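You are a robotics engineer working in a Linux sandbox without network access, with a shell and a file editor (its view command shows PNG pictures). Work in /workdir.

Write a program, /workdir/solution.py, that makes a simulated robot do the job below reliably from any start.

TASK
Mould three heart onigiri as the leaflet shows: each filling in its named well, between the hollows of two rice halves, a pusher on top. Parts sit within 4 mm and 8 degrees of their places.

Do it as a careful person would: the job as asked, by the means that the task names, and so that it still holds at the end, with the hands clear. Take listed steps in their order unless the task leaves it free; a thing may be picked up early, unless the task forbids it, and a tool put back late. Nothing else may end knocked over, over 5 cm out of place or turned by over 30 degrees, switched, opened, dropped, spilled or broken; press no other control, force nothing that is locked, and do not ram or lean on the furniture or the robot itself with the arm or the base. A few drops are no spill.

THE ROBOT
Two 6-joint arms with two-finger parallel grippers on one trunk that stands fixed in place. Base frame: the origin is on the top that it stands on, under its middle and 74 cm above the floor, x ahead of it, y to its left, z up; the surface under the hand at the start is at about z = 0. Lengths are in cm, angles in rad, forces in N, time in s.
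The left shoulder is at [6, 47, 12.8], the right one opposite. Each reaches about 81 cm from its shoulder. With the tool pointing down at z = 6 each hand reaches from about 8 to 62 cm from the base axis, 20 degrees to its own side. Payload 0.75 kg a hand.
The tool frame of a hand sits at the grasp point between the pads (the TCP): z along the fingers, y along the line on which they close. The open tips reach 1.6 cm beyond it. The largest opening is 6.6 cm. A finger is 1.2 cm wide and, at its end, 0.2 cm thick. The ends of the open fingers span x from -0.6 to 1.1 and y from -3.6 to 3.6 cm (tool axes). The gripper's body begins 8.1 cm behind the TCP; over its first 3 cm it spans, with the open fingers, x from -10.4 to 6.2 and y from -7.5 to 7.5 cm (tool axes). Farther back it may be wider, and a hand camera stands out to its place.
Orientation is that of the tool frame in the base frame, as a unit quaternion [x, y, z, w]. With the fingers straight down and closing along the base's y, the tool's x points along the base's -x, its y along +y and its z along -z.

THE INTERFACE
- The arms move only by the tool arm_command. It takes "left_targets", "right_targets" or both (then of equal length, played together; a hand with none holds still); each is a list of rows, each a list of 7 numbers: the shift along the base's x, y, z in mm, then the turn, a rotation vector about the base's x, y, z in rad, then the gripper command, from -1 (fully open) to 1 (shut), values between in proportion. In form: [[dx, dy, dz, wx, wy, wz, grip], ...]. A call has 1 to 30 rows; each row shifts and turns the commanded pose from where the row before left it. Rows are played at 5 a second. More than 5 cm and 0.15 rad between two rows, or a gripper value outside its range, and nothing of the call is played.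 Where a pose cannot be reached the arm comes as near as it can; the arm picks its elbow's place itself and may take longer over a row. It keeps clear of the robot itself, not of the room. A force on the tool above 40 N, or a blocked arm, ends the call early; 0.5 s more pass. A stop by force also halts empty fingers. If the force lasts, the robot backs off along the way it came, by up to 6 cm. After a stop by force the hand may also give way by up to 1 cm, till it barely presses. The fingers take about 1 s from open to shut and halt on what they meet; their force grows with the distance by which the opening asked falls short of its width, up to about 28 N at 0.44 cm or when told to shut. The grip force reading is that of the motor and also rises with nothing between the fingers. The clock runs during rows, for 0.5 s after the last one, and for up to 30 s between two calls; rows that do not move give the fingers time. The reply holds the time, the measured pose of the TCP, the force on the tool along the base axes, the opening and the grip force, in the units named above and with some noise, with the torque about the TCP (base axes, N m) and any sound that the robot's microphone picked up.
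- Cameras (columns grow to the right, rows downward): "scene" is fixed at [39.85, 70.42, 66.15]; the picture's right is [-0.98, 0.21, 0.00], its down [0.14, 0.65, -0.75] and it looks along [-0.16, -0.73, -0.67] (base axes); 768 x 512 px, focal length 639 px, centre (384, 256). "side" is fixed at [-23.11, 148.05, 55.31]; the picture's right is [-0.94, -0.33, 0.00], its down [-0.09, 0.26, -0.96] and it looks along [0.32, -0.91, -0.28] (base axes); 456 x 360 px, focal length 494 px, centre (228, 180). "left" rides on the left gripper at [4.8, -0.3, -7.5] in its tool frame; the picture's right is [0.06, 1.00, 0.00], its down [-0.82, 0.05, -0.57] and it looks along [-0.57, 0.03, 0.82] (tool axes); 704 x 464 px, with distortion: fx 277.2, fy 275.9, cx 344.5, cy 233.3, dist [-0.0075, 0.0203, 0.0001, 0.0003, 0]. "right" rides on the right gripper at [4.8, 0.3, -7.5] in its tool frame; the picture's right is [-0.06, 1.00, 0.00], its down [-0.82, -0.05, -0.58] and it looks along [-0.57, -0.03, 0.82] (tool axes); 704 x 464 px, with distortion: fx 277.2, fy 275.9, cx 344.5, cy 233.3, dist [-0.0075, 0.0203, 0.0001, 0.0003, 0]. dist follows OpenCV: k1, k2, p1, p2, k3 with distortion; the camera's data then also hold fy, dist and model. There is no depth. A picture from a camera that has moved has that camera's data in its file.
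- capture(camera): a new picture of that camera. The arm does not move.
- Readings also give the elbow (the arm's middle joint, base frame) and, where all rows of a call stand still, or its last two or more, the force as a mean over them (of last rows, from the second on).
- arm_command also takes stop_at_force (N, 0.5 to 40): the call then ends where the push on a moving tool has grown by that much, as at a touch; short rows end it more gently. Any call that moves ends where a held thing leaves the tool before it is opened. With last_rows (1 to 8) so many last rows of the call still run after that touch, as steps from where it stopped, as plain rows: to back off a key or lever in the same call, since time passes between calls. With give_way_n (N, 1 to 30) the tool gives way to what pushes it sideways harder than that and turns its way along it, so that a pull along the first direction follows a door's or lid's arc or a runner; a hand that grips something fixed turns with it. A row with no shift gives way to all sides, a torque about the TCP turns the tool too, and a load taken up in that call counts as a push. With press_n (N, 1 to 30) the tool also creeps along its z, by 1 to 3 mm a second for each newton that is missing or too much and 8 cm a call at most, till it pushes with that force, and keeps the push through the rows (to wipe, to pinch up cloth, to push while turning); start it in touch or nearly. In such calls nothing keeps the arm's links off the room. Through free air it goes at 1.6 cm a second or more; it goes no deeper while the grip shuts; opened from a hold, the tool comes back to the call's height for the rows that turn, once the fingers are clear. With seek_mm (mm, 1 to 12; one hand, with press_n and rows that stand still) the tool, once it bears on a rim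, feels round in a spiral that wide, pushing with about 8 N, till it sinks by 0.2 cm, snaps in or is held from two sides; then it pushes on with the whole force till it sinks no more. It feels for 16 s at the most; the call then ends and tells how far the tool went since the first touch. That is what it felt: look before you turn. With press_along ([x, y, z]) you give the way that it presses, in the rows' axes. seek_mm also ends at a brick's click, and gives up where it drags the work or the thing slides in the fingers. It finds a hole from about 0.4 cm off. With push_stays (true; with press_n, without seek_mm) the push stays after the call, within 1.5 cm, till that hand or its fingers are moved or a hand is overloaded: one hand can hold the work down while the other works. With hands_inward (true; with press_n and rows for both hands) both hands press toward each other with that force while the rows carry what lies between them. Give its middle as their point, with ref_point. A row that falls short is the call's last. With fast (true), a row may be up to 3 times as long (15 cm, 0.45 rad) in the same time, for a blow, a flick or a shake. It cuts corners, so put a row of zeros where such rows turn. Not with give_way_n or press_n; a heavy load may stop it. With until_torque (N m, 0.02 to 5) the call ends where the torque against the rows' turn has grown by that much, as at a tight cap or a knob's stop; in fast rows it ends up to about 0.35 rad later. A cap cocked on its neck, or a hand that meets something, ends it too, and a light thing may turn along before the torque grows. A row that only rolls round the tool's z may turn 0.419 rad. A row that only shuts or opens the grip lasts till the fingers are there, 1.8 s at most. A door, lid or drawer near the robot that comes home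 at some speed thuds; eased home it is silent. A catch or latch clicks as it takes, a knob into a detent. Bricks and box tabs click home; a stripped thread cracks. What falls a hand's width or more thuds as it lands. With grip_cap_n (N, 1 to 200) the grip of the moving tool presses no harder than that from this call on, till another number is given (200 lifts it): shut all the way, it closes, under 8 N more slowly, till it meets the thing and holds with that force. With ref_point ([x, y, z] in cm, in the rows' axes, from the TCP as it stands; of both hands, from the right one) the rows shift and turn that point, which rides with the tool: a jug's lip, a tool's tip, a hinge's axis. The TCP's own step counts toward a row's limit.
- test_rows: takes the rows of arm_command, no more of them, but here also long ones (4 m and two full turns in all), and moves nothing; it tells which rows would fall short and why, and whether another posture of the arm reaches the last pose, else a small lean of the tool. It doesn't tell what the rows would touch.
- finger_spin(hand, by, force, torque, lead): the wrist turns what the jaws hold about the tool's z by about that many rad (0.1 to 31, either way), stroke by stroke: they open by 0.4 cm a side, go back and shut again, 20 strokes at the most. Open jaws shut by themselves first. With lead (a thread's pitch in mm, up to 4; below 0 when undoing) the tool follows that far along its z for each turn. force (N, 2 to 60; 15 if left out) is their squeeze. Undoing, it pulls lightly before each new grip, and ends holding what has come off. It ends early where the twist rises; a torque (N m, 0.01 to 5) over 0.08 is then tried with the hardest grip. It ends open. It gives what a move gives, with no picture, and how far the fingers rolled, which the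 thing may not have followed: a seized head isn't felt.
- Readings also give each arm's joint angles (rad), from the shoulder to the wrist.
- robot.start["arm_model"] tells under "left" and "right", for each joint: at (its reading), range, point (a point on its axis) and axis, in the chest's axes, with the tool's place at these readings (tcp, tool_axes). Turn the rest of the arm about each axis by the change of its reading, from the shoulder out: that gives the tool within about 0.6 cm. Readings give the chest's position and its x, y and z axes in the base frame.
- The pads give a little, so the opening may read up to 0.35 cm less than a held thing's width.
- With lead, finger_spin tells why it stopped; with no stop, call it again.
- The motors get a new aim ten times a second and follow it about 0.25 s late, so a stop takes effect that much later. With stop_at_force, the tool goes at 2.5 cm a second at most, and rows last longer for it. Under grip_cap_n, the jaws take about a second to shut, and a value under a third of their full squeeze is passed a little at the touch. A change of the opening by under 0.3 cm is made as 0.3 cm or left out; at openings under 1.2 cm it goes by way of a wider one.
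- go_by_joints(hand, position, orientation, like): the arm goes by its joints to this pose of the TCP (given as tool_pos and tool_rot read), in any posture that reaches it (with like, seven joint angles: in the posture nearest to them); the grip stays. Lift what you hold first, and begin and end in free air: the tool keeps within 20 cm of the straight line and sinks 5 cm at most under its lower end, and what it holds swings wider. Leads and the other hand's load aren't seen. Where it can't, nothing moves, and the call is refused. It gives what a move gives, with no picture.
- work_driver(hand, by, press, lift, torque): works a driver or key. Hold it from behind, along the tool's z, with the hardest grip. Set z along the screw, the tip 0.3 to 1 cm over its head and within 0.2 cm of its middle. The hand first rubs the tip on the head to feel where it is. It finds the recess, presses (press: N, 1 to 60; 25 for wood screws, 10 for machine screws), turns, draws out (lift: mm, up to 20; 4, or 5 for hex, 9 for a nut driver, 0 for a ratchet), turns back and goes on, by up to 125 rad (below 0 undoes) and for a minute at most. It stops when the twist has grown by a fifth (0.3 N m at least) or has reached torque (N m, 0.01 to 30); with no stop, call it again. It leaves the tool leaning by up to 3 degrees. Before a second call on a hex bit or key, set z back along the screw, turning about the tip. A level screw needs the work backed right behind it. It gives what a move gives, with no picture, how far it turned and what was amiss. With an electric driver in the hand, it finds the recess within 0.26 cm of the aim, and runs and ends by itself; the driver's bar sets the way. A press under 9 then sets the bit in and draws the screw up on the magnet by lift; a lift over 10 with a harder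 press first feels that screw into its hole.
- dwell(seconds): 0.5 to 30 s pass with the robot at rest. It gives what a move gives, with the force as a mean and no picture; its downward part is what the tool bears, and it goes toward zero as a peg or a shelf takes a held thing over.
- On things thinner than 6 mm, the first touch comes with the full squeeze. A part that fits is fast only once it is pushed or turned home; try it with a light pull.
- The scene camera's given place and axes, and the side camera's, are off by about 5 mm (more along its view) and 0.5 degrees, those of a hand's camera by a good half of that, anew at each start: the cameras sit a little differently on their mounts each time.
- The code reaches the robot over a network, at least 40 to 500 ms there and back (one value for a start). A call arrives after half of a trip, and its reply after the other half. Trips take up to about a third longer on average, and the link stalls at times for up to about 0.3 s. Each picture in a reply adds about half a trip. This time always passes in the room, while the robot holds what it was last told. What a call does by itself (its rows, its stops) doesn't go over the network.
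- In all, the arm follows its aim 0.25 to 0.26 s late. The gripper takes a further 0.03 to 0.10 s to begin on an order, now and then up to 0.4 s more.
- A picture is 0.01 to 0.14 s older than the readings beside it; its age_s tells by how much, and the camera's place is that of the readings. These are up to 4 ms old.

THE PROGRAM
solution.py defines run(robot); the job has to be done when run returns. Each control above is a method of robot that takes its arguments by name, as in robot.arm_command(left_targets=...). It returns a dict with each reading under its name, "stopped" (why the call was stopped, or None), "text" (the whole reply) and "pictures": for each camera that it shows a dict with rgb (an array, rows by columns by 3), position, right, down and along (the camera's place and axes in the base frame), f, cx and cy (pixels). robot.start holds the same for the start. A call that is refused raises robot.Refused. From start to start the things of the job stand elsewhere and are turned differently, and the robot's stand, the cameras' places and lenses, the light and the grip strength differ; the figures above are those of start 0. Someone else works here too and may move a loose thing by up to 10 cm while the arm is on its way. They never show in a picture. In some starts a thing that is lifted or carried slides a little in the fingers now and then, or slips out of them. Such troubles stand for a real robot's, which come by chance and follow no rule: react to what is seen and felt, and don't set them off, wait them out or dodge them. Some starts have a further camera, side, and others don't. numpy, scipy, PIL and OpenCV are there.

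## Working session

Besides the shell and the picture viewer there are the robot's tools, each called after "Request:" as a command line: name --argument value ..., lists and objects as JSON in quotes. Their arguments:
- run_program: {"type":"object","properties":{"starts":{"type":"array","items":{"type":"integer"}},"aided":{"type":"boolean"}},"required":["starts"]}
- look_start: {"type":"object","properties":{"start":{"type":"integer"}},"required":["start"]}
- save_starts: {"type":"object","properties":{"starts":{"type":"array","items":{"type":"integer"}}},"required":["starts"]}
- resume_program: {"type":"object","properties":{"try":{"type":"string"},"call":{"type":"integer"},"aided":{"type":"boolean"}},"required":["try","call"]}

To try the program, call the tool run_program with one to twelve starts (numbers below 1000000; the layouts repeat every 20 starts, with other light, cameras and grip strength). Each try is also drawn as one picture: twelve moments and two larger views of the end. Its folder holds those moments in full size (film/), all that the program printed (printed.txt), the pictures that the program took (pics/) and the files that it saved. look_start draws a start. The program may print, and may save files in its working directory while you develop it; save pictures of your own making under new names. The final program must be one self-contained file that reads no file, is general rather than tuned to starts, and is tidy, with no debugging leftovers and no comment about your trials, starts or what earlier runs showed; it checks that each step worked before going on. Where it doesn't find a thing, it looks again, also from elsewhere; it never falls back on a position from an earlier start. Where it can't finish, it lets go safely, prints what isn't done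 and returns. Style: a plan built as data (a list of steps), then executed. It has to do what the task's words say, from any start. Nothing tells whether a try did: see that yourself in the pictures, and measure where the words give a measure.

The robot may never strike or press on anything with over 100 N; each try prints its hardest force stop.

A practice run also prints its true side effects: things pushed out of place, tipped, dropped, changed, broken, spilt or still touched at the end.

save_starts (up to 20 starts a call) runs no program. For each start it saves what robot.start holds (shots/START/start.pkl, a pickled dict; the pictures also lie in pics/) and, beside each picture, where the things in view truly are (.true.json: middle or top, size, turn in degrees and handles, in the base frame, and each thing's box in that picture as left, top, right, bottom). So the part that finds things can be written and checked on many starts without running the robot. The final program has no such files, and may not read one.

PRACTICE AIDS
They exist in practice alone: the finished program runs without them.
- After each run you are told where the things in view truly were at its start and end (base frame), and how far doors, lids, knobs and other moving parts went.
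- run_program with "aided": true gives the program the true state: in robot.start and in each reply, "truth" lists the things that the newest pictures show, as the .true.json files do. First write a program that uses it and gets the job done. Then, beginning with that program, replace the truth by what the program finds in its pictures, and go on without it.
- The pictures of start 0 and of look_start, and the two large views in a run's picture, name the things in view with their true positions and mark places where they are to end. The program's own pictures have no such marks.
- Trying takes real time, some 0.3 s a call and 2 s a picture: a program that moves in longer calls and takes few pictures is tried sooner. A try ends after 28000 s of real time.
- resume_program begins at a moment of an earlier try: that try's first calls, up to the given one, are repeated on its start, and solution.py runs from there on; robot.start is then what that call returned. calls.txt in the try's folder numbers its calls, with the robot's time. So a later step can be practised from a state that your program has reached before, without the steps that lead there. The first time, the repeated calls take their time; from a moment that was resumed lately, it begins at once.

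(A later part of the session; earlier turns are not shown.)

```bash
cd /workdir; cat > mont.py <<'EOF'
import sys
from PIL import Image, ImageDraw
def mont(files,out,cols=2,scale=1.0,crop=None):
    ims=[Image.open(f).convert('RGB') for f in files]
    if crop: ims=[i.crop(crop) for i in ims]
    w,h=int(ims[0].width*scale),int(ims[0].height*scale)
    im=Image.new('RGB',(w*cols,h*((len(ims)+cols-1)//cols)))
    for i,x in enumerate(ims):
        x=x.resize((w,h),Image.LANCZOS); ImageDraw.Draw(x).text((3,3),files[i].split('/')[-1][:-4],fill=(0,255,0))
        im.paste(x,((i%cols)*w,(i//cols)*h))
    im.save(out)
if __name__=='__main__':
    mont(sys.argv[4:],sys.argv[1],int(sys.argv[2]),float(sys.argv[3]))
EOF
ls runs/002_start0/pics/*.png | xargs -n1 basename | tr '\n' ' '; cd runs/002_start0/pics; python3 /workdir/mont.py /workdir/tmp/a.png 2 1 004_left.png 009_left.png 011_left.png 014_left.png 016_left.png 022_left.png
```

```text
000_left.png 000_right.png 000_scene.png 000_side.png 002_right.png 004_left.png 007_left.png 009_left.png 011_left.png 014_left.png 016_left.png 019_left.png 022_left.png 024_left.png 027_left.png 029_left.png 031_left.png 034_left.png 036_left.png 041_left.png 044_left.png 048_left.png 051_left.png 054_right.png 056_right.png 058_right.png 061_right.png 063_right.png 065_right.png 
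```

View /workdir/tmp/a.png

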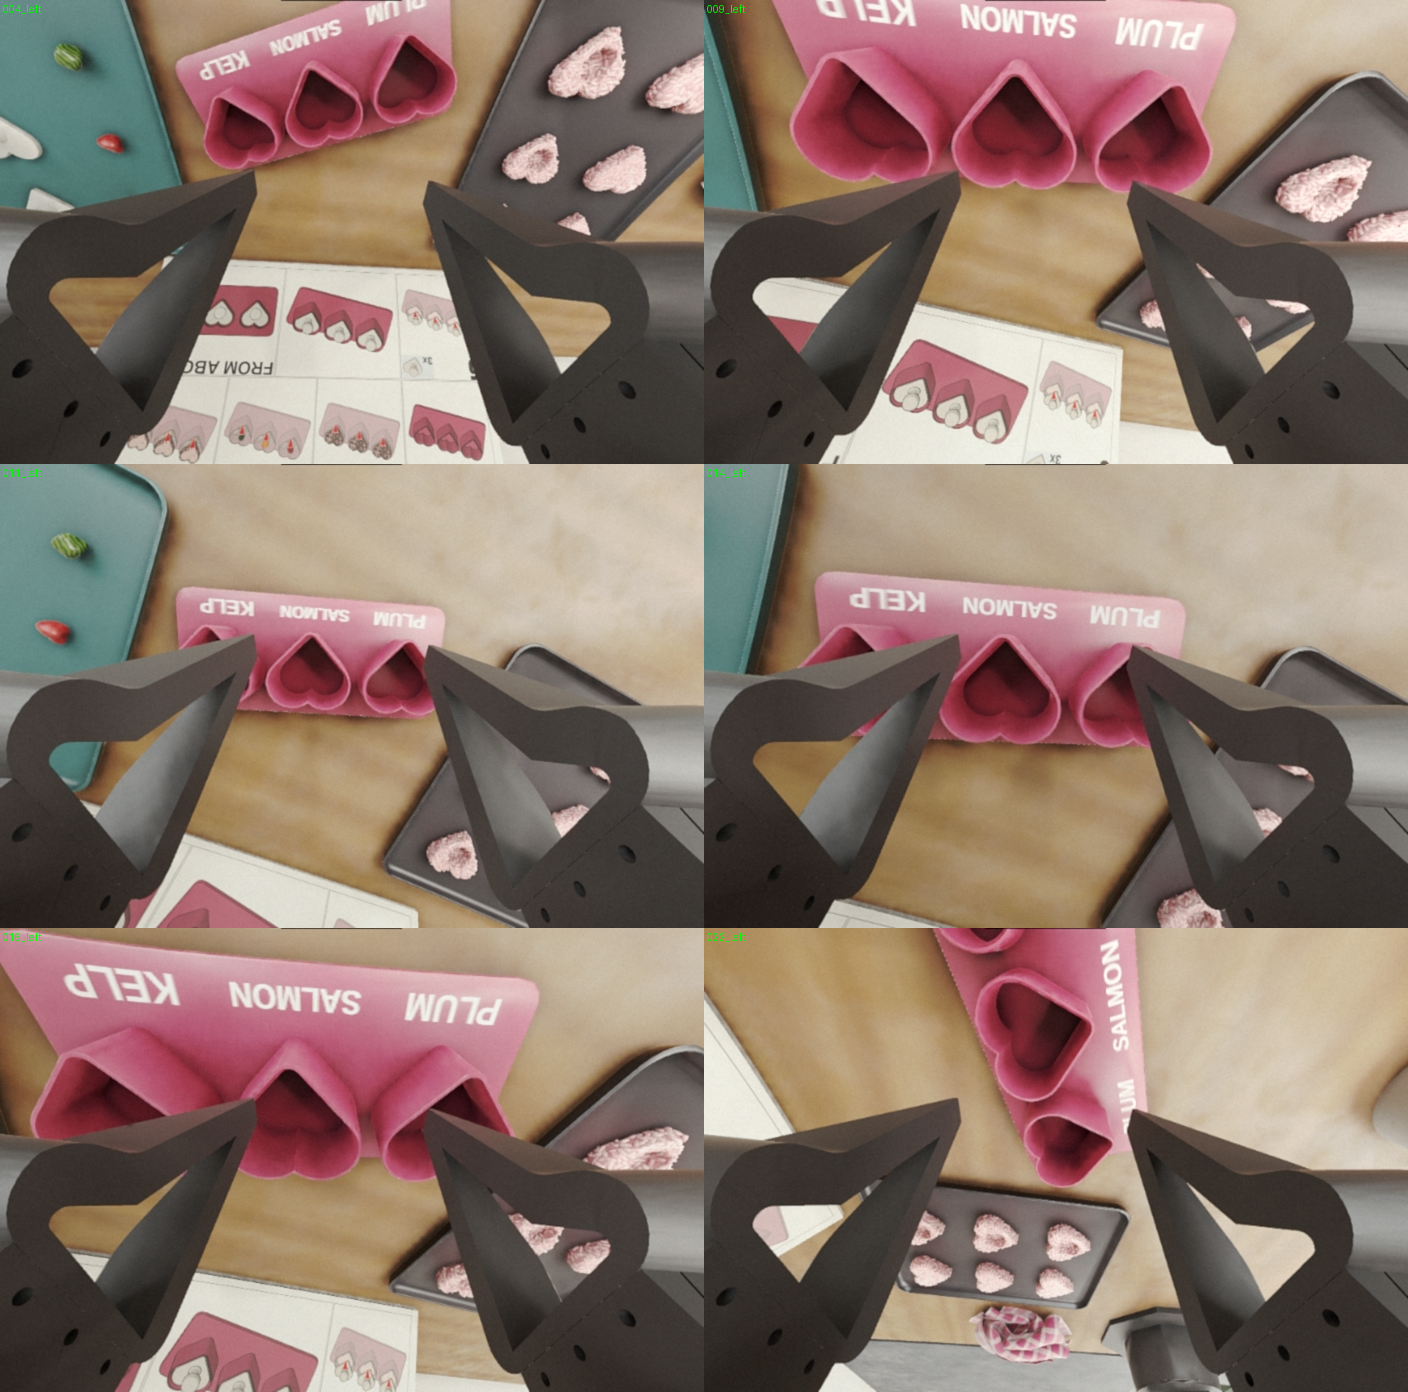

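```bash
cd /workdir/runs/002_start0/pics; python3 /workdir/mont.py /workdir/tmp/a.png 2 1 024_left.png 031_left.png 034_left.png 036_left.png 044_left.png 051_left.png 056_right.png 058_right.png
```

```text
(no output)
```

View /workdir/tmp/a.png

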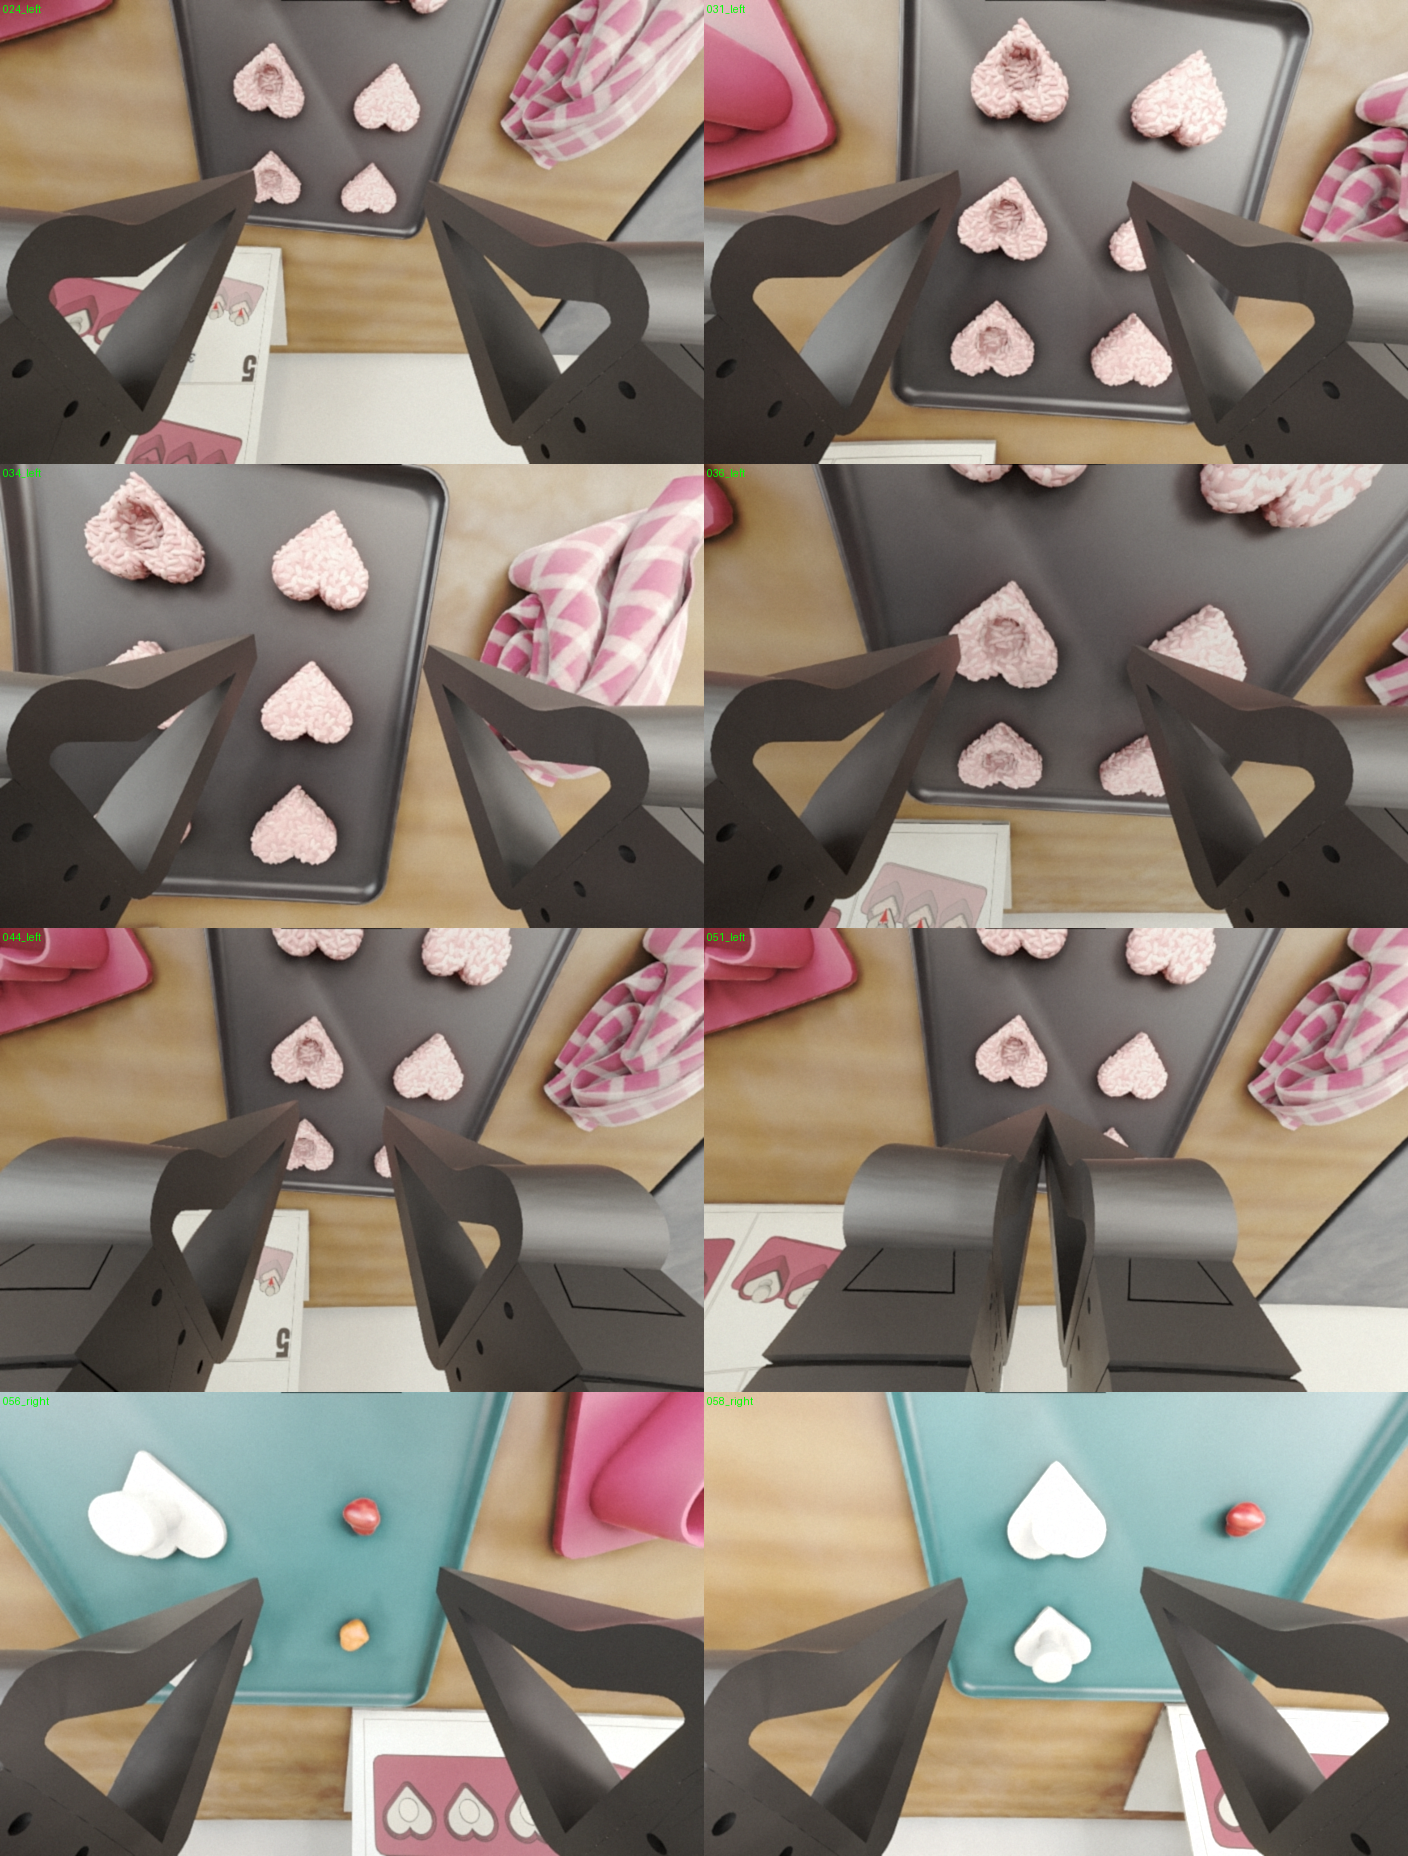

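```bash
cd /workdir; python3 -c "
from PIL import Image
P='runs/002_start0/pics/'
im=Image.new('RGB',(1600,1100))
im.paste(Image.open(P+'009_left.png').crop((220,40,400,200)).resize((900,800),Image.BICUBIC),(0,0))
im.paste(Image.open(P+'031_left.png').crop((250,5,390,135)).resize((700,650),Image.BICUBIC),(900,0))
im.paste(Image.open(P+'061_right.png').crop((200,20,480,200)).resize((700,450),Image.BICUBIC),(900,650))
im.paste(Image.open(P+'000_scene.png').crop((215,125,365,175)).resize((900,300),Image.BICUBIC),(0,800))
im.save('tmp/a.png')"
```

```text
(no output)
```

View /workdir/tmp/a.png

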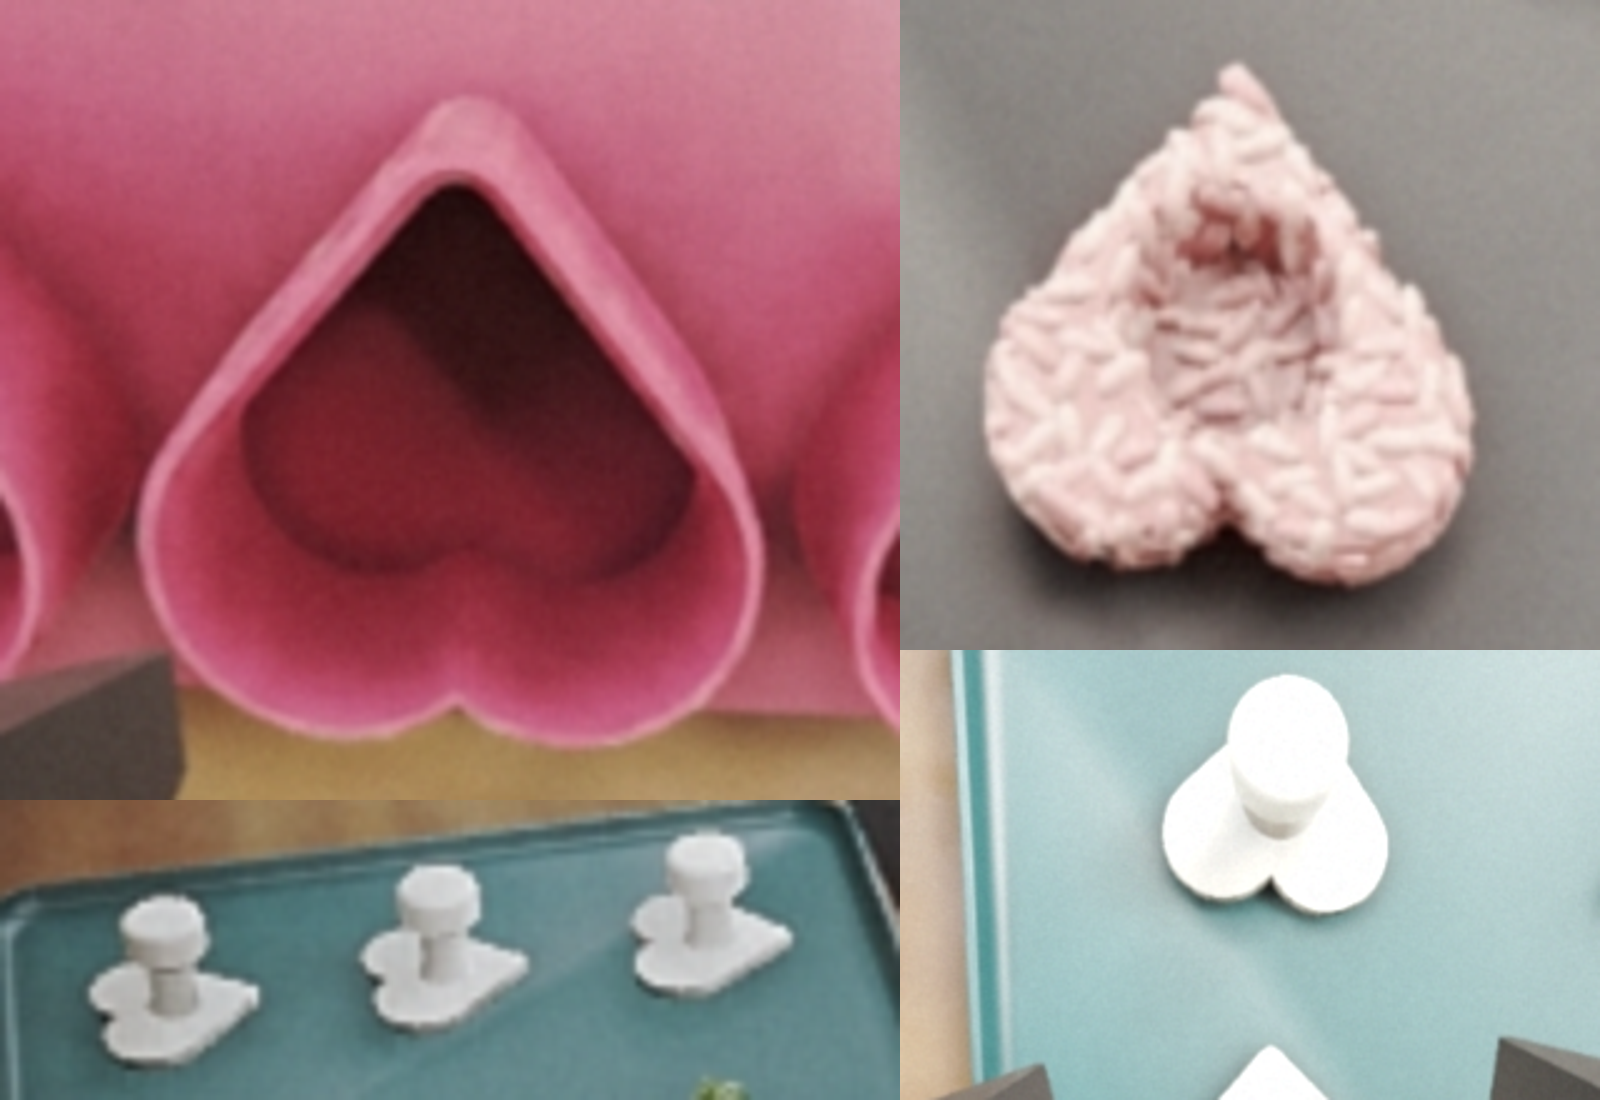

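```bash
cd /workdir; cat > geo.py <<'EOF'
import numpy as np, cv2, json, pickle
from scipy.spatial.transform import Rotation as Rot
def pose(p=(0,0,0),R=None):
    T=np.eye(4); T[:3,3]=p
    if R is not None: T[:3,:3]=R
    return T
def Rz(a): return Rot.from_euler('z',a,degrees=True).as_matrix()
def inv(T): return pose(-T[:3,:3].T@T[:3,3],T[:3,:3].T)
def tf(T,P): return np.asarray(P)@T[:3,:3].T+T[:3,3]
class Pic:
    def __init__(s,d):
        s.rgb=d['rgb']; s.d=d
        R=np.array([d['right'],d['down'],d['along']],float).T
        u,_,v=np.linalg.svd(R); s.T=pose(d['position'],u@v)
        s.K=np.array([[d['f'],0,d['cx']],[0,d.get('fy',d['f']),d['cy']],[0,0,1]])
        s.dist=np.array(d.get('dist',[0]*5),float)
    def proj(s,Pc):
        x=Pc[...,0]/Pc[...,2]; y=Pc[...,1]/Pc[...,2]; r2=x*x+y*y
        k1,k2,p1,p2,k3=s.dist; f=1+r2*(k1+r2*(k2+r2*k3))
        return np.stack([s.K[0,0]*(x*f+2*p1*x*y+p2*(r2+2*x*x))+s.K[0,2], s.K[1,1]*(y*f+p1*(r2+2*y*y)+2*p2*x*y)+s.K[1,2]],-1)
    def rays(s,uv):
        n=cv2.undistortPoints(np.asarray(uv,float).reshape(-1,1,2),s.K,s.dist).reshape(-1,2)
        return np.c_[n,np.ones(len(n))]
    def rect(s,Tco,z,x0,x1,y0,y1,res):
        X,Y=np.meshgrid(np.arange(x0,x1,res),np.arange(y1,y0,-res))
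        uv=s.proj(tf(Tco,np.stack([X,Y,np.full_like(X,z)],-1))).astype(np.float32)
        return cv2.remap(s.rgb,uv[...,0],uv[...,1],cv2.INTER_CUBIC)
def load(path):
    d=json.load(open(path+'.json')); d['rgb']=cv2.imread(path+'.png')[...,::-1].copy(); return Pic(d)
def save(name,rgb): cv2.imwrite('/workdir/tmp/'+name+'.png',np.ascontiguousarray(rgb[...,::-1]))
EOF
python3 - <<'EOF'
from geo import *
P='runs/002_start0/pics/'
M=pose([28.9,-2.5,0],Rz(-70))
p=load(P+'014_left')
Tco=inv(p.T)@M
a=p.rect(Tco,5.1,-13,13,-7,7,0.02); b=p.rect(Tco,0.5,-13,13,-7,7,0.02)
for im in (a,b):
    for x in range(-13,14): cv2.line(im,(int((x+13)*50),0),(int((x+13)*50),700),(0,255,0) if x%5==0 else (90,90,90),1)
    for y in range(-7,8): cv2.line(im,(0,int((7-y)*50)),(1300,int((7-y)*50)),(0,255,0) if y%5==0 else (90,90,90),1)
save('a',np.vstack([a,b]))
EOF
```

```text
(no output)
```

View /workdir/tmp/a.png

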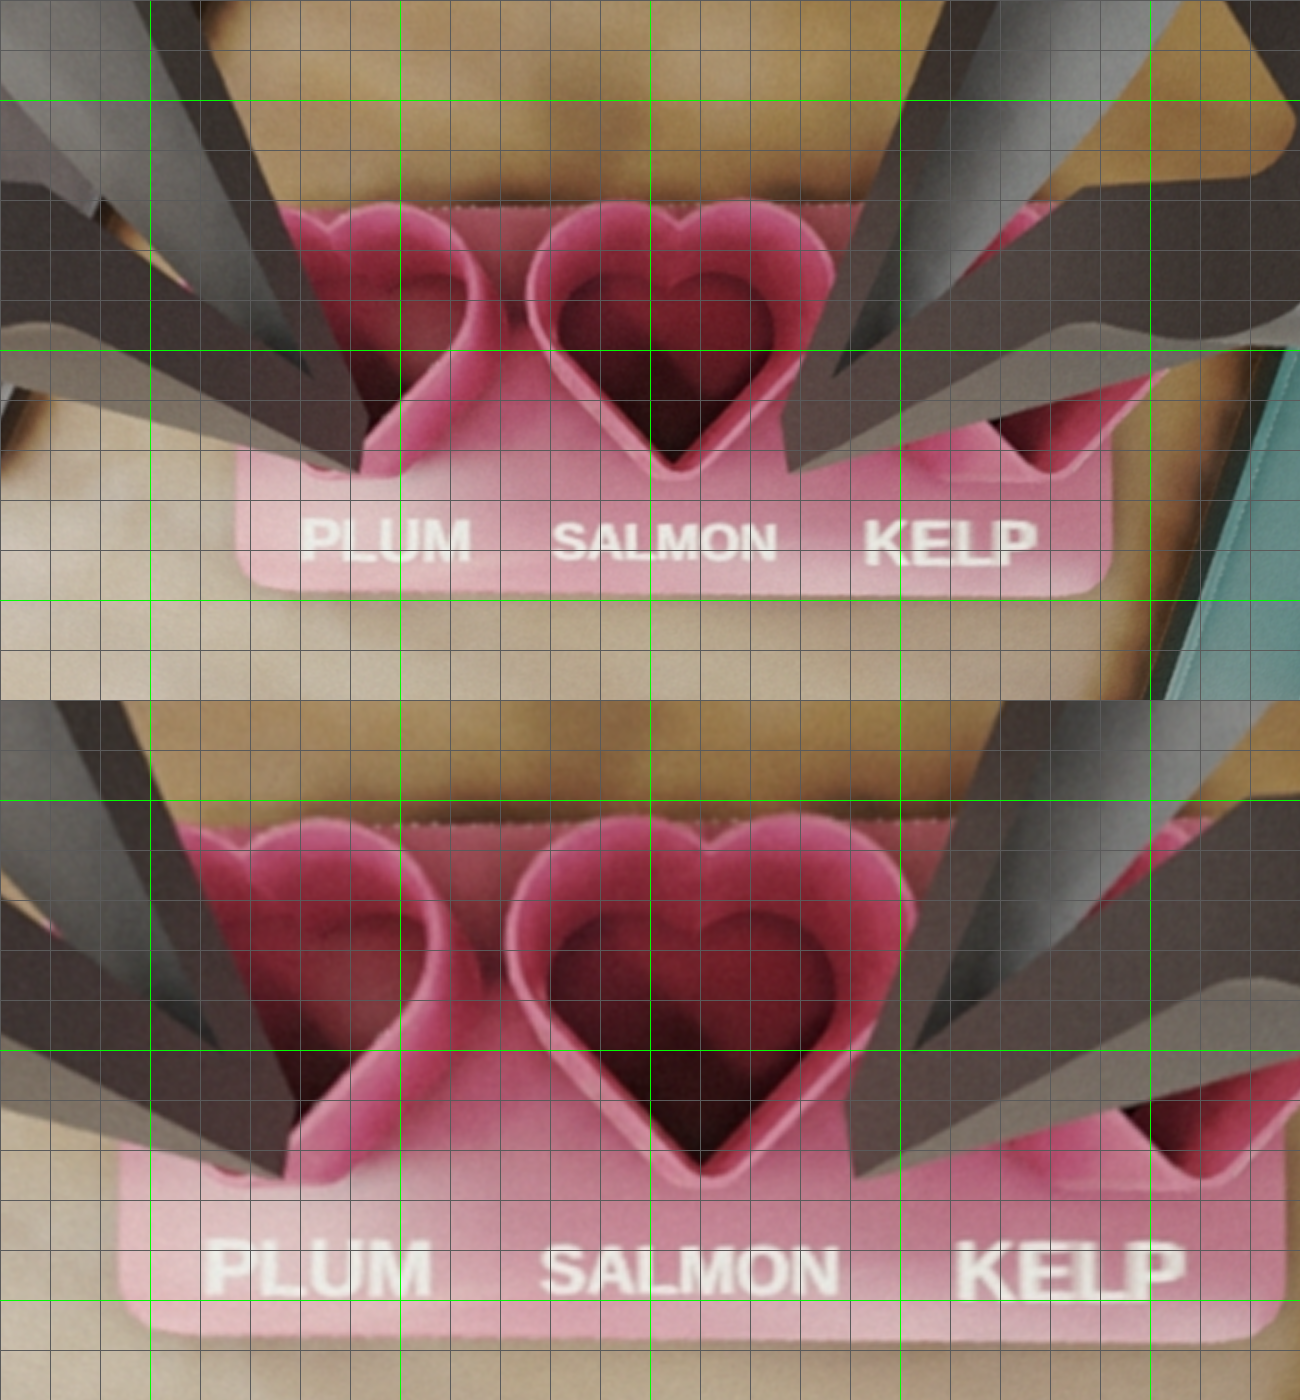

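```bash
cd /workdir; cat > solution.py <<'EOF'
import numpy as np, pickle, time
from scipy.spatial.transform import Rotation as Rot
DOWN = np.array([[-1,0,0],[0,1,0],[0,0,-1.]])
def Rz(a): return Rot.from_euler('z',a,degrees=True).as_matrix()
def Ry(a): return Rot.from_euler('y',a,degrees=True).as_matrix()
LOG=[]
class Arm:
    def __init__(s, robot, side):
        s.robot=robot; s.side=side; s.last=robot.start
        s.p=np.array(s.last[side+'_tool_pos'],float); s.R=Rot.from_quat(s.last[side+'_tool_rot']).as_matrix(); s.g=-1
    def rows(s,rows,tag):
        t=time.time()
        r=s.robot.arm_command(**{s.side+'_targets':[[float(x) for x in q]+[s.g] for q in rows]})
        for q in rows:
            s.p=s.p+np.array(q[:3])/10; s.R=Rot.from_rotvec(q[3:6]).as_matrix()@s.R
        s.rec(tag,r,time.time()-t,rows)
    def rec(s,tag,r,dt,rows=None):
        r.pop('truth',None)
        LOG.append(dict(tag=tag,side=s.side,p=s.p.copy(),R=s.R.copy(),r=r,dt=dt,rows=rows))
    def go(s,p,R,tag='go',step=3.0):
        d=np.array(p,float)-s.p; w=Rot.from_matrix(R@s.R.T).as_rotvec()
        n=int(max(1,np.ceil(np.linalg.norm(d)/step),np.ceil(np.linalg.norm(w)/0.14)))
        s.rows([list(d*10/n)+list(w/n)]*n,tag)
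    def look(s):
        r=s.robot.capture(camera=s.side)
        LOG[-1]['pic']=r['pictures'][s.side]
def run(robot):
    t0=time.time(); print(t0)
    L=Arm(robot,'left'); R=Arm(robot,'right')
    L.rec('start',dict(robot.start),0)
    R.go([30,-30,20],DOWN)
    L.rows([[0]*6],'null')
    L.go([33,-2,16],DOWN); L.look()
    L.rec('dwell',robot.dwell(seconds=1),0); L.rec('dwell',robot.dwell(seconds=2),0);L.rec('dwell',robot.dwell(seconds=4),0); L.look()
    for ax in range(3):
        for sg,n in ((1,5),(-1,8),(1,3)):
            for i in range(n):
                q=[0]*6; q[ax]=3*sg; L.rows([q],'step%d'%ax)
            L.look()
    rng=np.random.default_rng(0)
    for k in range(4):
        d=rng.uniform(-15,15,3)
        L.rows([list(d)+[0,0,0]],'jump')
        pts=[np.zeros(6)]
        n=12
        for i in range(n):
            a=(1-i/n)*(-1)**i
            pts.append(a*np.array([10,10,12,0.03,0.03,0.03]))
        pts.append(np.zeros(6))
        L.rows(np.diff(pts,axis=0).tolist(),'dither'); L.look()
    pickle.dump(LOG,open('log.pkl','wb'))
    print(time.time()-t0)
EOF
```

```text
(no output)
```

Request:
run_program --starts '[0,3]'

```text
start 0: the program ran to its end; ended at 71 s after 77 calls; force stops 0; side effects: none; picture: runs/003_start0/film.png
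truly, at the start (base frame, cm): triple heart mould middle [28.9, -2.5, 2.6], turned -70.0 degrees; rice heart half middle [25.5, 20.7, 1.2], turned -90.0 degrees; rice heart half middle [26.2, 30.3, 1.2], turned 81.0 degrees; plum filling middle [35.4, -22.7, 1.2], turned -90.0 degrees; heart pusher middle [27.1, -32.5, 2.2], turned -96.0 degrees; rice heart half middle [33.8, 20.1, 1.2], turned -99.0 degrees; rice heart half middle [34.5, 29.6, 1.2], turned 88.0 degrees; salmon filling middle [42.4, -22.7, 1.2], turned -90.0 degrees; heart pusher middle [35.4, -32.5, 2.2], turned -87.0 degrees; rice heart half middle [42.1, 19.5, 1.2], turned -92.0 degrees; rice heart half middle [42.8, 29.0, 1.2], turned 90.0 degrees; kelp filling middle [28.4, -22.7, 1.2], turned -90.0 degrees; heart pusher middle [43.7, -32.5, 2.2], turned -83.0 degrees; teal filling tray middle [35.4, -28.5, 0.7], turned -90.0 degrees; black rice tray middle [34.2, 24.9, 0.7], turned -94.0 degrees; onigiri leaflet middle [60.6, -1.5, 13.3], turned -91.0 degrees
truly, at the end (base frame, cm): triple heart mould middle [28.9, -2.5, 2.6], turned -70.0 degrees; rice heart half middle [25.5, 20.7, 1.2], turned -90.0 degrees; rice heart half middle [26.2, 30.3, 1.2], turned 81.0 degrees; plum filling middle [35.4, -22.7, 1.2], turned -90.0 degrees; heart pusher middle [27.1, -32.5, 2.2], turned -96.0 degrees; rice heart half middle [33.8, 20.1, 1.2], turned -99.0 degrees; rice heart half middle [34.5, 29.6, 1.2], turned 88.0 degrees; salmon filling middle [42.4, -22.7, 1.2], turned -90.0 degrees; heart pusher middle [35.4, -32.5, 2.2], turned -87.0 degrees; rice heart half middle [42.1, 19.5, 1.2], turned -92.0 degrees; rice heart half middle [42.8, 29.0, 1.2], turned 90.0 degrees; kelp filling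 middle [28.4, -22.7, 1.2], turned -90.0 degrees; heart pusher middle [43.7, -32.5, 2.2], turned -83.0 degrees; teal filling tray middle [35.4, -28.5, 0.7], turned -90.0 degrees; onigiri leaflet middle [60.6, -1.5, 13.3], turned -91.0 degrees; black rice tray middle [34.2, 24.9, 0.7], turned -94.0 degrees
1798448237.6557727
150.53770971298218

start 3: the program ran to its end; ended at 66 s after 77 calls; force stops 0; side effects: none; picture: runs/003_start3/film.png
truly, at the start (base frame, cm): triple heart mould middle [31.9, -1.7, 2.6], turned -88.0 degrees; rice heart half middle [24.7, 20.0, 1.2], turned -90.0 degrees; rice heart half middle [25.4, 29.6, 1.2], turned 81.0 degrees; plum filling middle [35.4, -22.7, 1.2], turned -90.0 degrees; heart pusher middle [27.1, -32.5, 2.2], turned -96.0 degrees; rice heart half middle [33.0, 19.4, 1.2], turned -99.0 degrees; rice heart half middle [33.6, 29.0, 1.2], turned 88.0 degrees; salmon filling middle [42.4, -22.7, 1.2], turned -90.0 degrees; heart pusher middle [34.7, -30.3, 2.2], turned 138.0 degrees; rice heart half middle [41.3, 18.9, 1.2], turned -92.0 degrees; rice heart half middle [41.9, 28.5, 1.2], turned 90.0 degrees; kelp filling middle [28.4, -22.7, 1.2], turned -90.0 degrees; heart pusher middle [43.7, -32.5, 2.2], turned -83.0 degrees; black rice tray middle [33.4, 24.2, 0.7], turned -94.0 degrees; teal filling tray middle [35.4, -28.5, 0.7], turned -90.0 degrees; onigiri leaflet middle [60.2, -1.4, 13.3], turned -90.0 degrees
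truly, at the end (base frame, cm): triple heart mould middle [31.9, -1.7, 2.6], turned -88.0 degrees; rice heart half middle [24.7, 20.0, 1.2], turned -90.0 degrees; rice heart half middle [25.4, 29.6, 1.2], turned 81.0 degrees; plum filling middle [35.4, -22.7, 1.2], turned -90.0 degrees; heart pusher middle [27.1, -32.5, 2.2], turned -96.0 degrees; rice heart half middle [33.0, 19.4, 1.2], turned -99.0 degrees; rice heart half middle [33.6, 29.0, 1.2], turned 88.0 degrees; salmon filling middle [42.4, -22.7, 1.2], turned -90.0 degrees; heart pusher middle [34.7, -30.3, 2.2], turned 138.0 degrees; rice heart half middle [41.3, 18.9, 1.2], turned -92.0 degrees; rice heart half middle [41.9, 28.5, 1.2], turned 90.0 degrees; kelp filling middle [28.4, -22.7, 1.2], turned -90.0 degrees; heart pusher middle [43.7, -32.5, 2.2], turned -83.0 degrees; teal filling tray middle [35.4, -28.5, 0.7], turned -90.0 degrees; onigiri leaflet middle [60.2, -1.4, 13.3], turned -90.0 degrees; black rice tray middle [33.4, 24.2, 0.7], turned -94.0 degrees
1798448237.8170397
145.84522414207458
```

```bash
cd /workdir; ls runs; cat runs/*start3/printed.txt; cat runs/003*/printed.txt
```

```text
002_start0
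003_start0
003_start3
1798448237.8170397
145.84522414207458
1798448237.6557727
150.53770971298218
1798448237.8170397
145.84522414207458
```

```bash
cd /workdir; cat > kin.py <<'EOF'
from geo import *
J=[0,1,3,4,5,6]
class Kin:
    def __init__(s,m,chest=(0,0,12.8)):
        s.at=np.array(m['at'])[J]; s.pt=np.array(m['point'])[J]+chest; s.ax=np.array(m['axis'])[J]; s.ax/=np.linalg.norm(s.ax,axis=1)[:,None]
        u,_,v=np.linalg.svd(np.array(m['tool_axes']).T); s.T0=pose(np.array(m['tcp'])+chest,u@v)
    def fk(s,q):
        T=np.eye(4); A=[];P=[]
        for a,p,d in zip(s.ax,s.pt,q-s.at):
            A.append(T[:3,:3]@a);P.append(tf(T,p))
            R=Rot.from_rotvec(a*d).as_matrix(); T=T@pose(p-R@p,R)
        T=T@s.T0; A=np.array(A);P=np.array(P)
        return T,np.vstack([np.cross(A,T[:3,3]-P).T,A.T])
    def ik(s,T,q):
        q=q.copy()
        for i in range(30):
            F,Jm=s.fk(q); e=np.r_[T[:3,3]-F[:3,3],Rot.from_matrix(T[:3,:3]@F[:3,:3].T).as_rotvec()]
            q+=np.linalg.solve(Jm,e)
        return q
EOF
python3 - <<'EOF'
from kin import *
np.set_printoptions(precision=2,suppress=True,linewidth=200)
L=pickle.load(open('runs/003_start0/log.pkl','rb'))
k=Kin(L[0]['r']['arm_model']['left'])
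for e in L:
    r=e['r']; q=np.array(r['left_joint angles'])[J]
    if e['side']!='left': continue
    qc=k.ik(pose(e['p'],e['R']),q)
    F,_=k.fk(q)
    print(e['tag'],e['p'],'err',np.array(r['left_tool_pos'])-e['p'],'q err mrad',np.round((q-qc)*1000).astype(int),'fk',F[:3,3]-r['left_tool_pos'],r['time_s'],round(e['dt'],1))
EOF
```

```text
start [27.84  8.34 27.71] err [0. 0. 0.] q err mrad [ 0  0 -1 -1  1  0] fk [0.02 0.02 0.01] 0.0 0
null [27.84  8.34 27.71] err [ 0.   -0.01 -0.01] q err mrad [ 0  0  1 -1  0  0] fk [ 0.02  0.03 -0.04] 2.5 1.5
go [33. -2. 16.] err [-0.3   0.53  0.23] q err mrad [   1 -103  191   -1  -89   -1] fk [-0.03 -0.02  0.05] 4.3 3.8
dwell [33. -2. 16.] err [-0.27  0.44  0.23] q err mrad [  1 -96 177  -1 -83  -1] fk [-0.03  0.01  0.07] 6.2 0
dwell [33. -2. 16.] err [-0.28  0.42  0.23] q err mrad [  1 -94 175  -1 -83  -1] fk [-0.    0.    0.01] 8.8 0
dwell [33. -2. 16.] err [-0.28  0.39  0.22] q err mrad [  1 -92 173  -1 -83  -1] fk [ 0.01  0.01 -0.03] 13.4 0
step0 [33.3 -2.  16. ] err [-0.45  0.28  0.18] q err mrad [    4 -6446 12883    -1 -6439     3] fk [0.07 0.01 0.01] 14.4 1.9
step0 [33.6 -2.  16. ] err [-0.41  0.22  0.16] q err mrad [  5 -62 114  -1 -54   4] fk [-0.04 -0.    0.04] 15.3 1.6
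step0 [33.9 -2.  16. ] err [-0.4   0.24  0.01] q err mrad [    5 -5924 11708    -2 -5784     0] fk [-0.03 -0.02 -0.02] 16.1 1.6
step0 [34.2 -2.  16. ] err [-0.43  0.33  0.17] q err mrad [      4   55819 -111782    -119   55957    -116] fk [ 0.02  0.01 -0.04] 17.0 1.7
step0 [34.5 -2.  16. ] err [-0.73  0.37  0.08] q err mrad [    8 -6308 12606    -1 -6303     6] fk [ 0.02 -0.03 -0.06] 17.9 1.5
step0 [34.2 -2.  16. ] err [-0.4   0.35 -2.21] q err mrad [   4  131 -195   -1   96    1] fk [-0.02 -0.    0.04] 18.9 1.7
step0 [33.9 -2.  16. ] err [-0.37  0.37 -2.15] q err mrad [     3   6297 -12528     -1   6262      0] fk [-0.02 -0.    0.04] 19.9 2.3
step0 [33.6 -2.  16. ] err [-0.33  0.36 -2.16] q err mrad [   1  121 -174   -1   86   -1] fk [ 0.04  0.03 -0.03] 20.8 1.4
step0 [33.3 -2.  16. ] err [-0.34  0.32 -2.08] q err mrad [    4 -6425 12920    -1 -6463     1] fk [-0.05 -0.01  0.03] 21.6 1.5
step0 [33. -2. 16.] err [-0.37  0.37 -2.05] q err mrad [   3  -83  236   -3 -122    0] fk [ 0.03 -0.   -0.09] 22.4 1.5
step0 [32.7 -2.  16. ] err [-0.34  0.39 -2.04] q err mrad [  1 -56 180  -3 -92   1] fk [ 0.08  0.05 -0.05] 23.3 1.5
step0 [32.4 -2.  16. ] err [-0.36  0.44 -1.95] q err mrad [  3 -49 163  -3 -82  -1] fk [ 0.01  0.03 -0.05] 24.1 1.6
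step0 [32.1 -2.  16. ] err [-0.39  0.41 -1.99] q err mrad [  3 -40 142  -3 -73  -1] fk [ 0.06 -0.01  0.04] 24.9 2.0
step0 [32.4 -2.  16. ] err [-0.66  0.37 -1.57] q err mrad [  8 -62 173  -3 -88   4] fk [ 0.04  0.01 -0.01] 26.0 1.7
step0 [32.7 -2.  16. ] err [-0.65  0.37 -0.63] q err mrad [  8 -89 194  -3 -98   6] fk [-0.01  0.   -0.04] 26.8 1.5
step0 [33. -2. 16.] err [-0.76  0.4  -0.12] q err mrad [  10 -132  259   -3 -132    7] fk [-0.02 -0.03  0.03] 27.6 1.6
step1 [33.  -1.7 16. ] err [-0.65  0.23 -0.84] q err mrad [  9 -66 156  -3 -80   8] fk [ 0.02  0.03 -0.03] 28.7 1.5
step1 [33.  -1.4 16. ] err [-0.71  0.24 -1.97] q err mrad [ 10 -36 135  -3 -69   9] fk [ 0.01 -0.03  0.05] 29.5 1.5
step1 [33.  -1.1 16. ] err [-0.73  0.18 -1.97] q err mrad [ 11 -24 114  -3 -58   9] fk [-0.    0.01 -0.05] 30.4 1.9
step1 [33.  -0.8 16. ] err [-0.69  0.22 -1.91] q err mrad [ 10 -20 104  -3 -52   9] fk [ 0.02  0.02 -0.02] 31.2 1.4
step1 [33.  -0.5 16. ] err [-0.65  0.2  -1.96] q err mrad [  9 -16  95  -3 -51   8] fk [ 0.02 -0.01  0.03] 32.0 1.5
step1 [33.  -0.8 16. ] err [-0.6   0.45 -1.59] q err mrad [  7 -39 129  -3 -66   5] fk [-0.   -0.   -0.05] 33.1 1.6
step1 [33.  -1.1 16. ] err [-0.47  0.51 -0.11] q err mrad [  4 -66 129  -3 -67   2] fk [ 0.01 -0.01 -0.06] 33.9 1.7
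step1 [33.  -1.4 16. ] err [-0.45  0.57  0.07] q err mrad [  3 -81 152  -3 -77   0] fk [-0.01 -0.   -0.03] 34.7 1.6
step1 [33.  -1.7 16. ] err [-0.49  0.56  0.11] q err mrad [  4 -99 185  -3 -94   1] fk [ 0.    0.02 -0.02] 35.5 2.0
step1 [33. -2. 16.] err [-0.42  0.51  0.07] q err mrad [   3 -129  247   -3 -125    0] fk [-0.01  0.02  0.02] 36.6 1.8
step1 [33.  -2.3 16. ] err [-0.39  0.53  0.06] q err mrad [    2 -3077  6205    -4 -3134    -1] fk [ 0.01 -0.02 -0.05] 37.4 1.5
step1 [33.  -2.6 16. ] err [-0.36  0.6   0.05] q err mrad [    1   596 -1214    -3   611    -1] fk [ 0.03  0.01 -0.04] 38.3 1.5
step1 [33.  -2.9 16. ] err [-0.45  0.54  0.03] q err mrad [  4 -67 121  -3 -65   1] fk [-0.03 -0.06  0.04] 39.1 1.5
step1 [33.  -2.6 16. ] err [-0.48  0.28 -1.96] q err mrad [  7  15  31  -3 -18   3] fk [-0.03 -0.05  0.05] 40.1 1.6
step1 [33.  -2.3 16. ] err [-0.58  0.19 -2.09] q err mrad [   9 -210  493   -3 -250    4] fk [-0.06 -0.01 -0.04] 41.0 1.9
step1 [33. -2. 16.] err [-0.67  0.23 -1.98] q err mrad [  10  -83  231   -3 -118    7] fk [-0.01 -0.04 -0.01] 41.8 1.6
step2 [33.  -2.  16.3] err [-0.65  0.26 -1.54] q err mrad [     8   6085 -12121     -3   6056      6] fk [0.05 0.02 0.05] 42.8 1.7
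step2 [33.  -2.  16.6] err [-0.65  0.32 -1.14] q err mrad [  8 -74 180  -3 -91   7] fk [0.01 0.02 0.01] 43.7 1.6
step2 [33.  -2.  16.9] err [-0.64  0.32  0.2 ] q err mrad [     8   6146 -12306     -3   6151      6] fk [ 0.02 -0.01 -0.  ] 44.5 1.6
step2 [33.  -2.  17.2] err [-0.63  0.32  0.16] q err mrad [   8 -112  211   -3 -108    6] fk [ 0.02 -0.02  0.02] 45.4 1.5
step2 [33.  -2.  17.5] err [-0.64  0.35  0.12] q err mrad [   8 -560 1117   -3 -564    6] fk [-0.    0.01  0.  ] 46.2 1.9
step2 [33.  -2.  17.2] err [-0.58  0.24 -0.51] q err mrad [  8  39 -66  -3  35   7] fk [-0.01  0.02 -0.05] 47.3 1.8
step2 [33.  -2.  16.9] err [-0.56  0.24 -2.03] q err mrad [    8   -80   227 40838 -2419 47130] fk [-0.   -0.04 -0.03] 48.2 1.4
step2 [33.  -2.  16.6] err [-0.59  0.29 -2.02] q err mrad [   8  108 -154   -3   78    7] fk [-0.02  0.   -0.03] 49.0 1.4
step2 [33.  -2.  16.3] err [-0.57  0.21 -2.08] q err mrad [     8 -12290  24386     -4 -12067      9] fk [ 0.02 -0.03  0.03] 49.8 1.4
step2 [33. -2. 16.] err [-0.56  0.25 -2.  ] q err mrad [   8  -78  220   -3 -111    7] fk [-0.02 -0.02  0.05] 50.7 1.4
step2 [33.  -2.  15.7] err [-0.53  0.19 -1.85] q err mrad [  8 -49 156  -3 -79   7] fk [-0.02 -0.01  0.05] 51.5 1.9
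step2 [33.  -2.  15.4] err [-0.56  0.22 -1.94] q err mrad [  8 -41 146  -3 -74   7] fk [-0.01  0.   -0.03] 52.3 1.4
step2 [33.  -2.  15.1] err [-0.57  0.26 -1.97] q err mrad [  8 -36 136  -3 -70   7] fk [-0.   -0.03  0.04] 53.2 1.4
step2 [33.  -2.  15.4] err [-0.6   0.31 -2.06] q err mrad [  8 -52 169  -3 -88   7] fk [-0.   -0.03  0.03] 54.2 1.5
step2 [33.  -2.  15.7] err [-0.61  0.35 -1.67] q err mrad [   8  -72  195   -3 -100    7] fk [-0.01 -0.03  0.01] 55.0 1.4
step2 [33. -2. 16.] err [-0.61  0.35 -1.35] q err mrad [   8 -104  248   -3 -127    7] fk [-0.01 -0.03  0.03] 55.9 1.4
jump [33.41 -2.69 14.62] err [-0.63  0.35  0.1 ] q err mrad [  9 -62 112  -3 -56   7] fk [-0.04 -0.02  0.02] 57.2 2.0
dither [33.41 -2.69 14.62] err [-0.07  1.03  0.66] q err mrad [  -8   50 -129    2   99    7] fk [-0.01  0.01  0.04] 58.0 1.6
jump [31.96 -1.75 15.86] err [ 0.34  0.92 -0.97] q err mrad [-13   5  26   2  14   3] fk [-0.03 -0.05 -0.04] 59.1 1.5
dither [31.96 -1.75 15.86] err [ 0.15  1.01 -1.09] q err mrad [-13   0  38   4  16   6] fk [0.02 0.03 0.02] 62.4 5.2
jump [32.28 -1.06 15.99] err [-0.04  0.83 -1.23] q err mrad [-9 13 19  4 25 10] fk [ 0.04  0.03 -0.03] 63.5 1.6
dither [32.28 -1.06 15.99] err [ 0.13  0.98 -0.85] q err mrad [-12   4  20   4  25   7] fk [-0.   -0.02  0.04] 66.7 5.1
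jump [33.59 -0.11 14.5 ] err [-0.09  0.96 -1.22] q err mrad [-10   9  26   2  22  11] fk [ 0.07  0.03 -0.03] 67.9 1.7
dither [33.59 -0.11 14.5 ] err [ 0.07  1.09 -0.7 ] q err mrad [-15  -7  35   8  15   4] fk [ 0.02 -0.    0.05] 71.1 5.8
```

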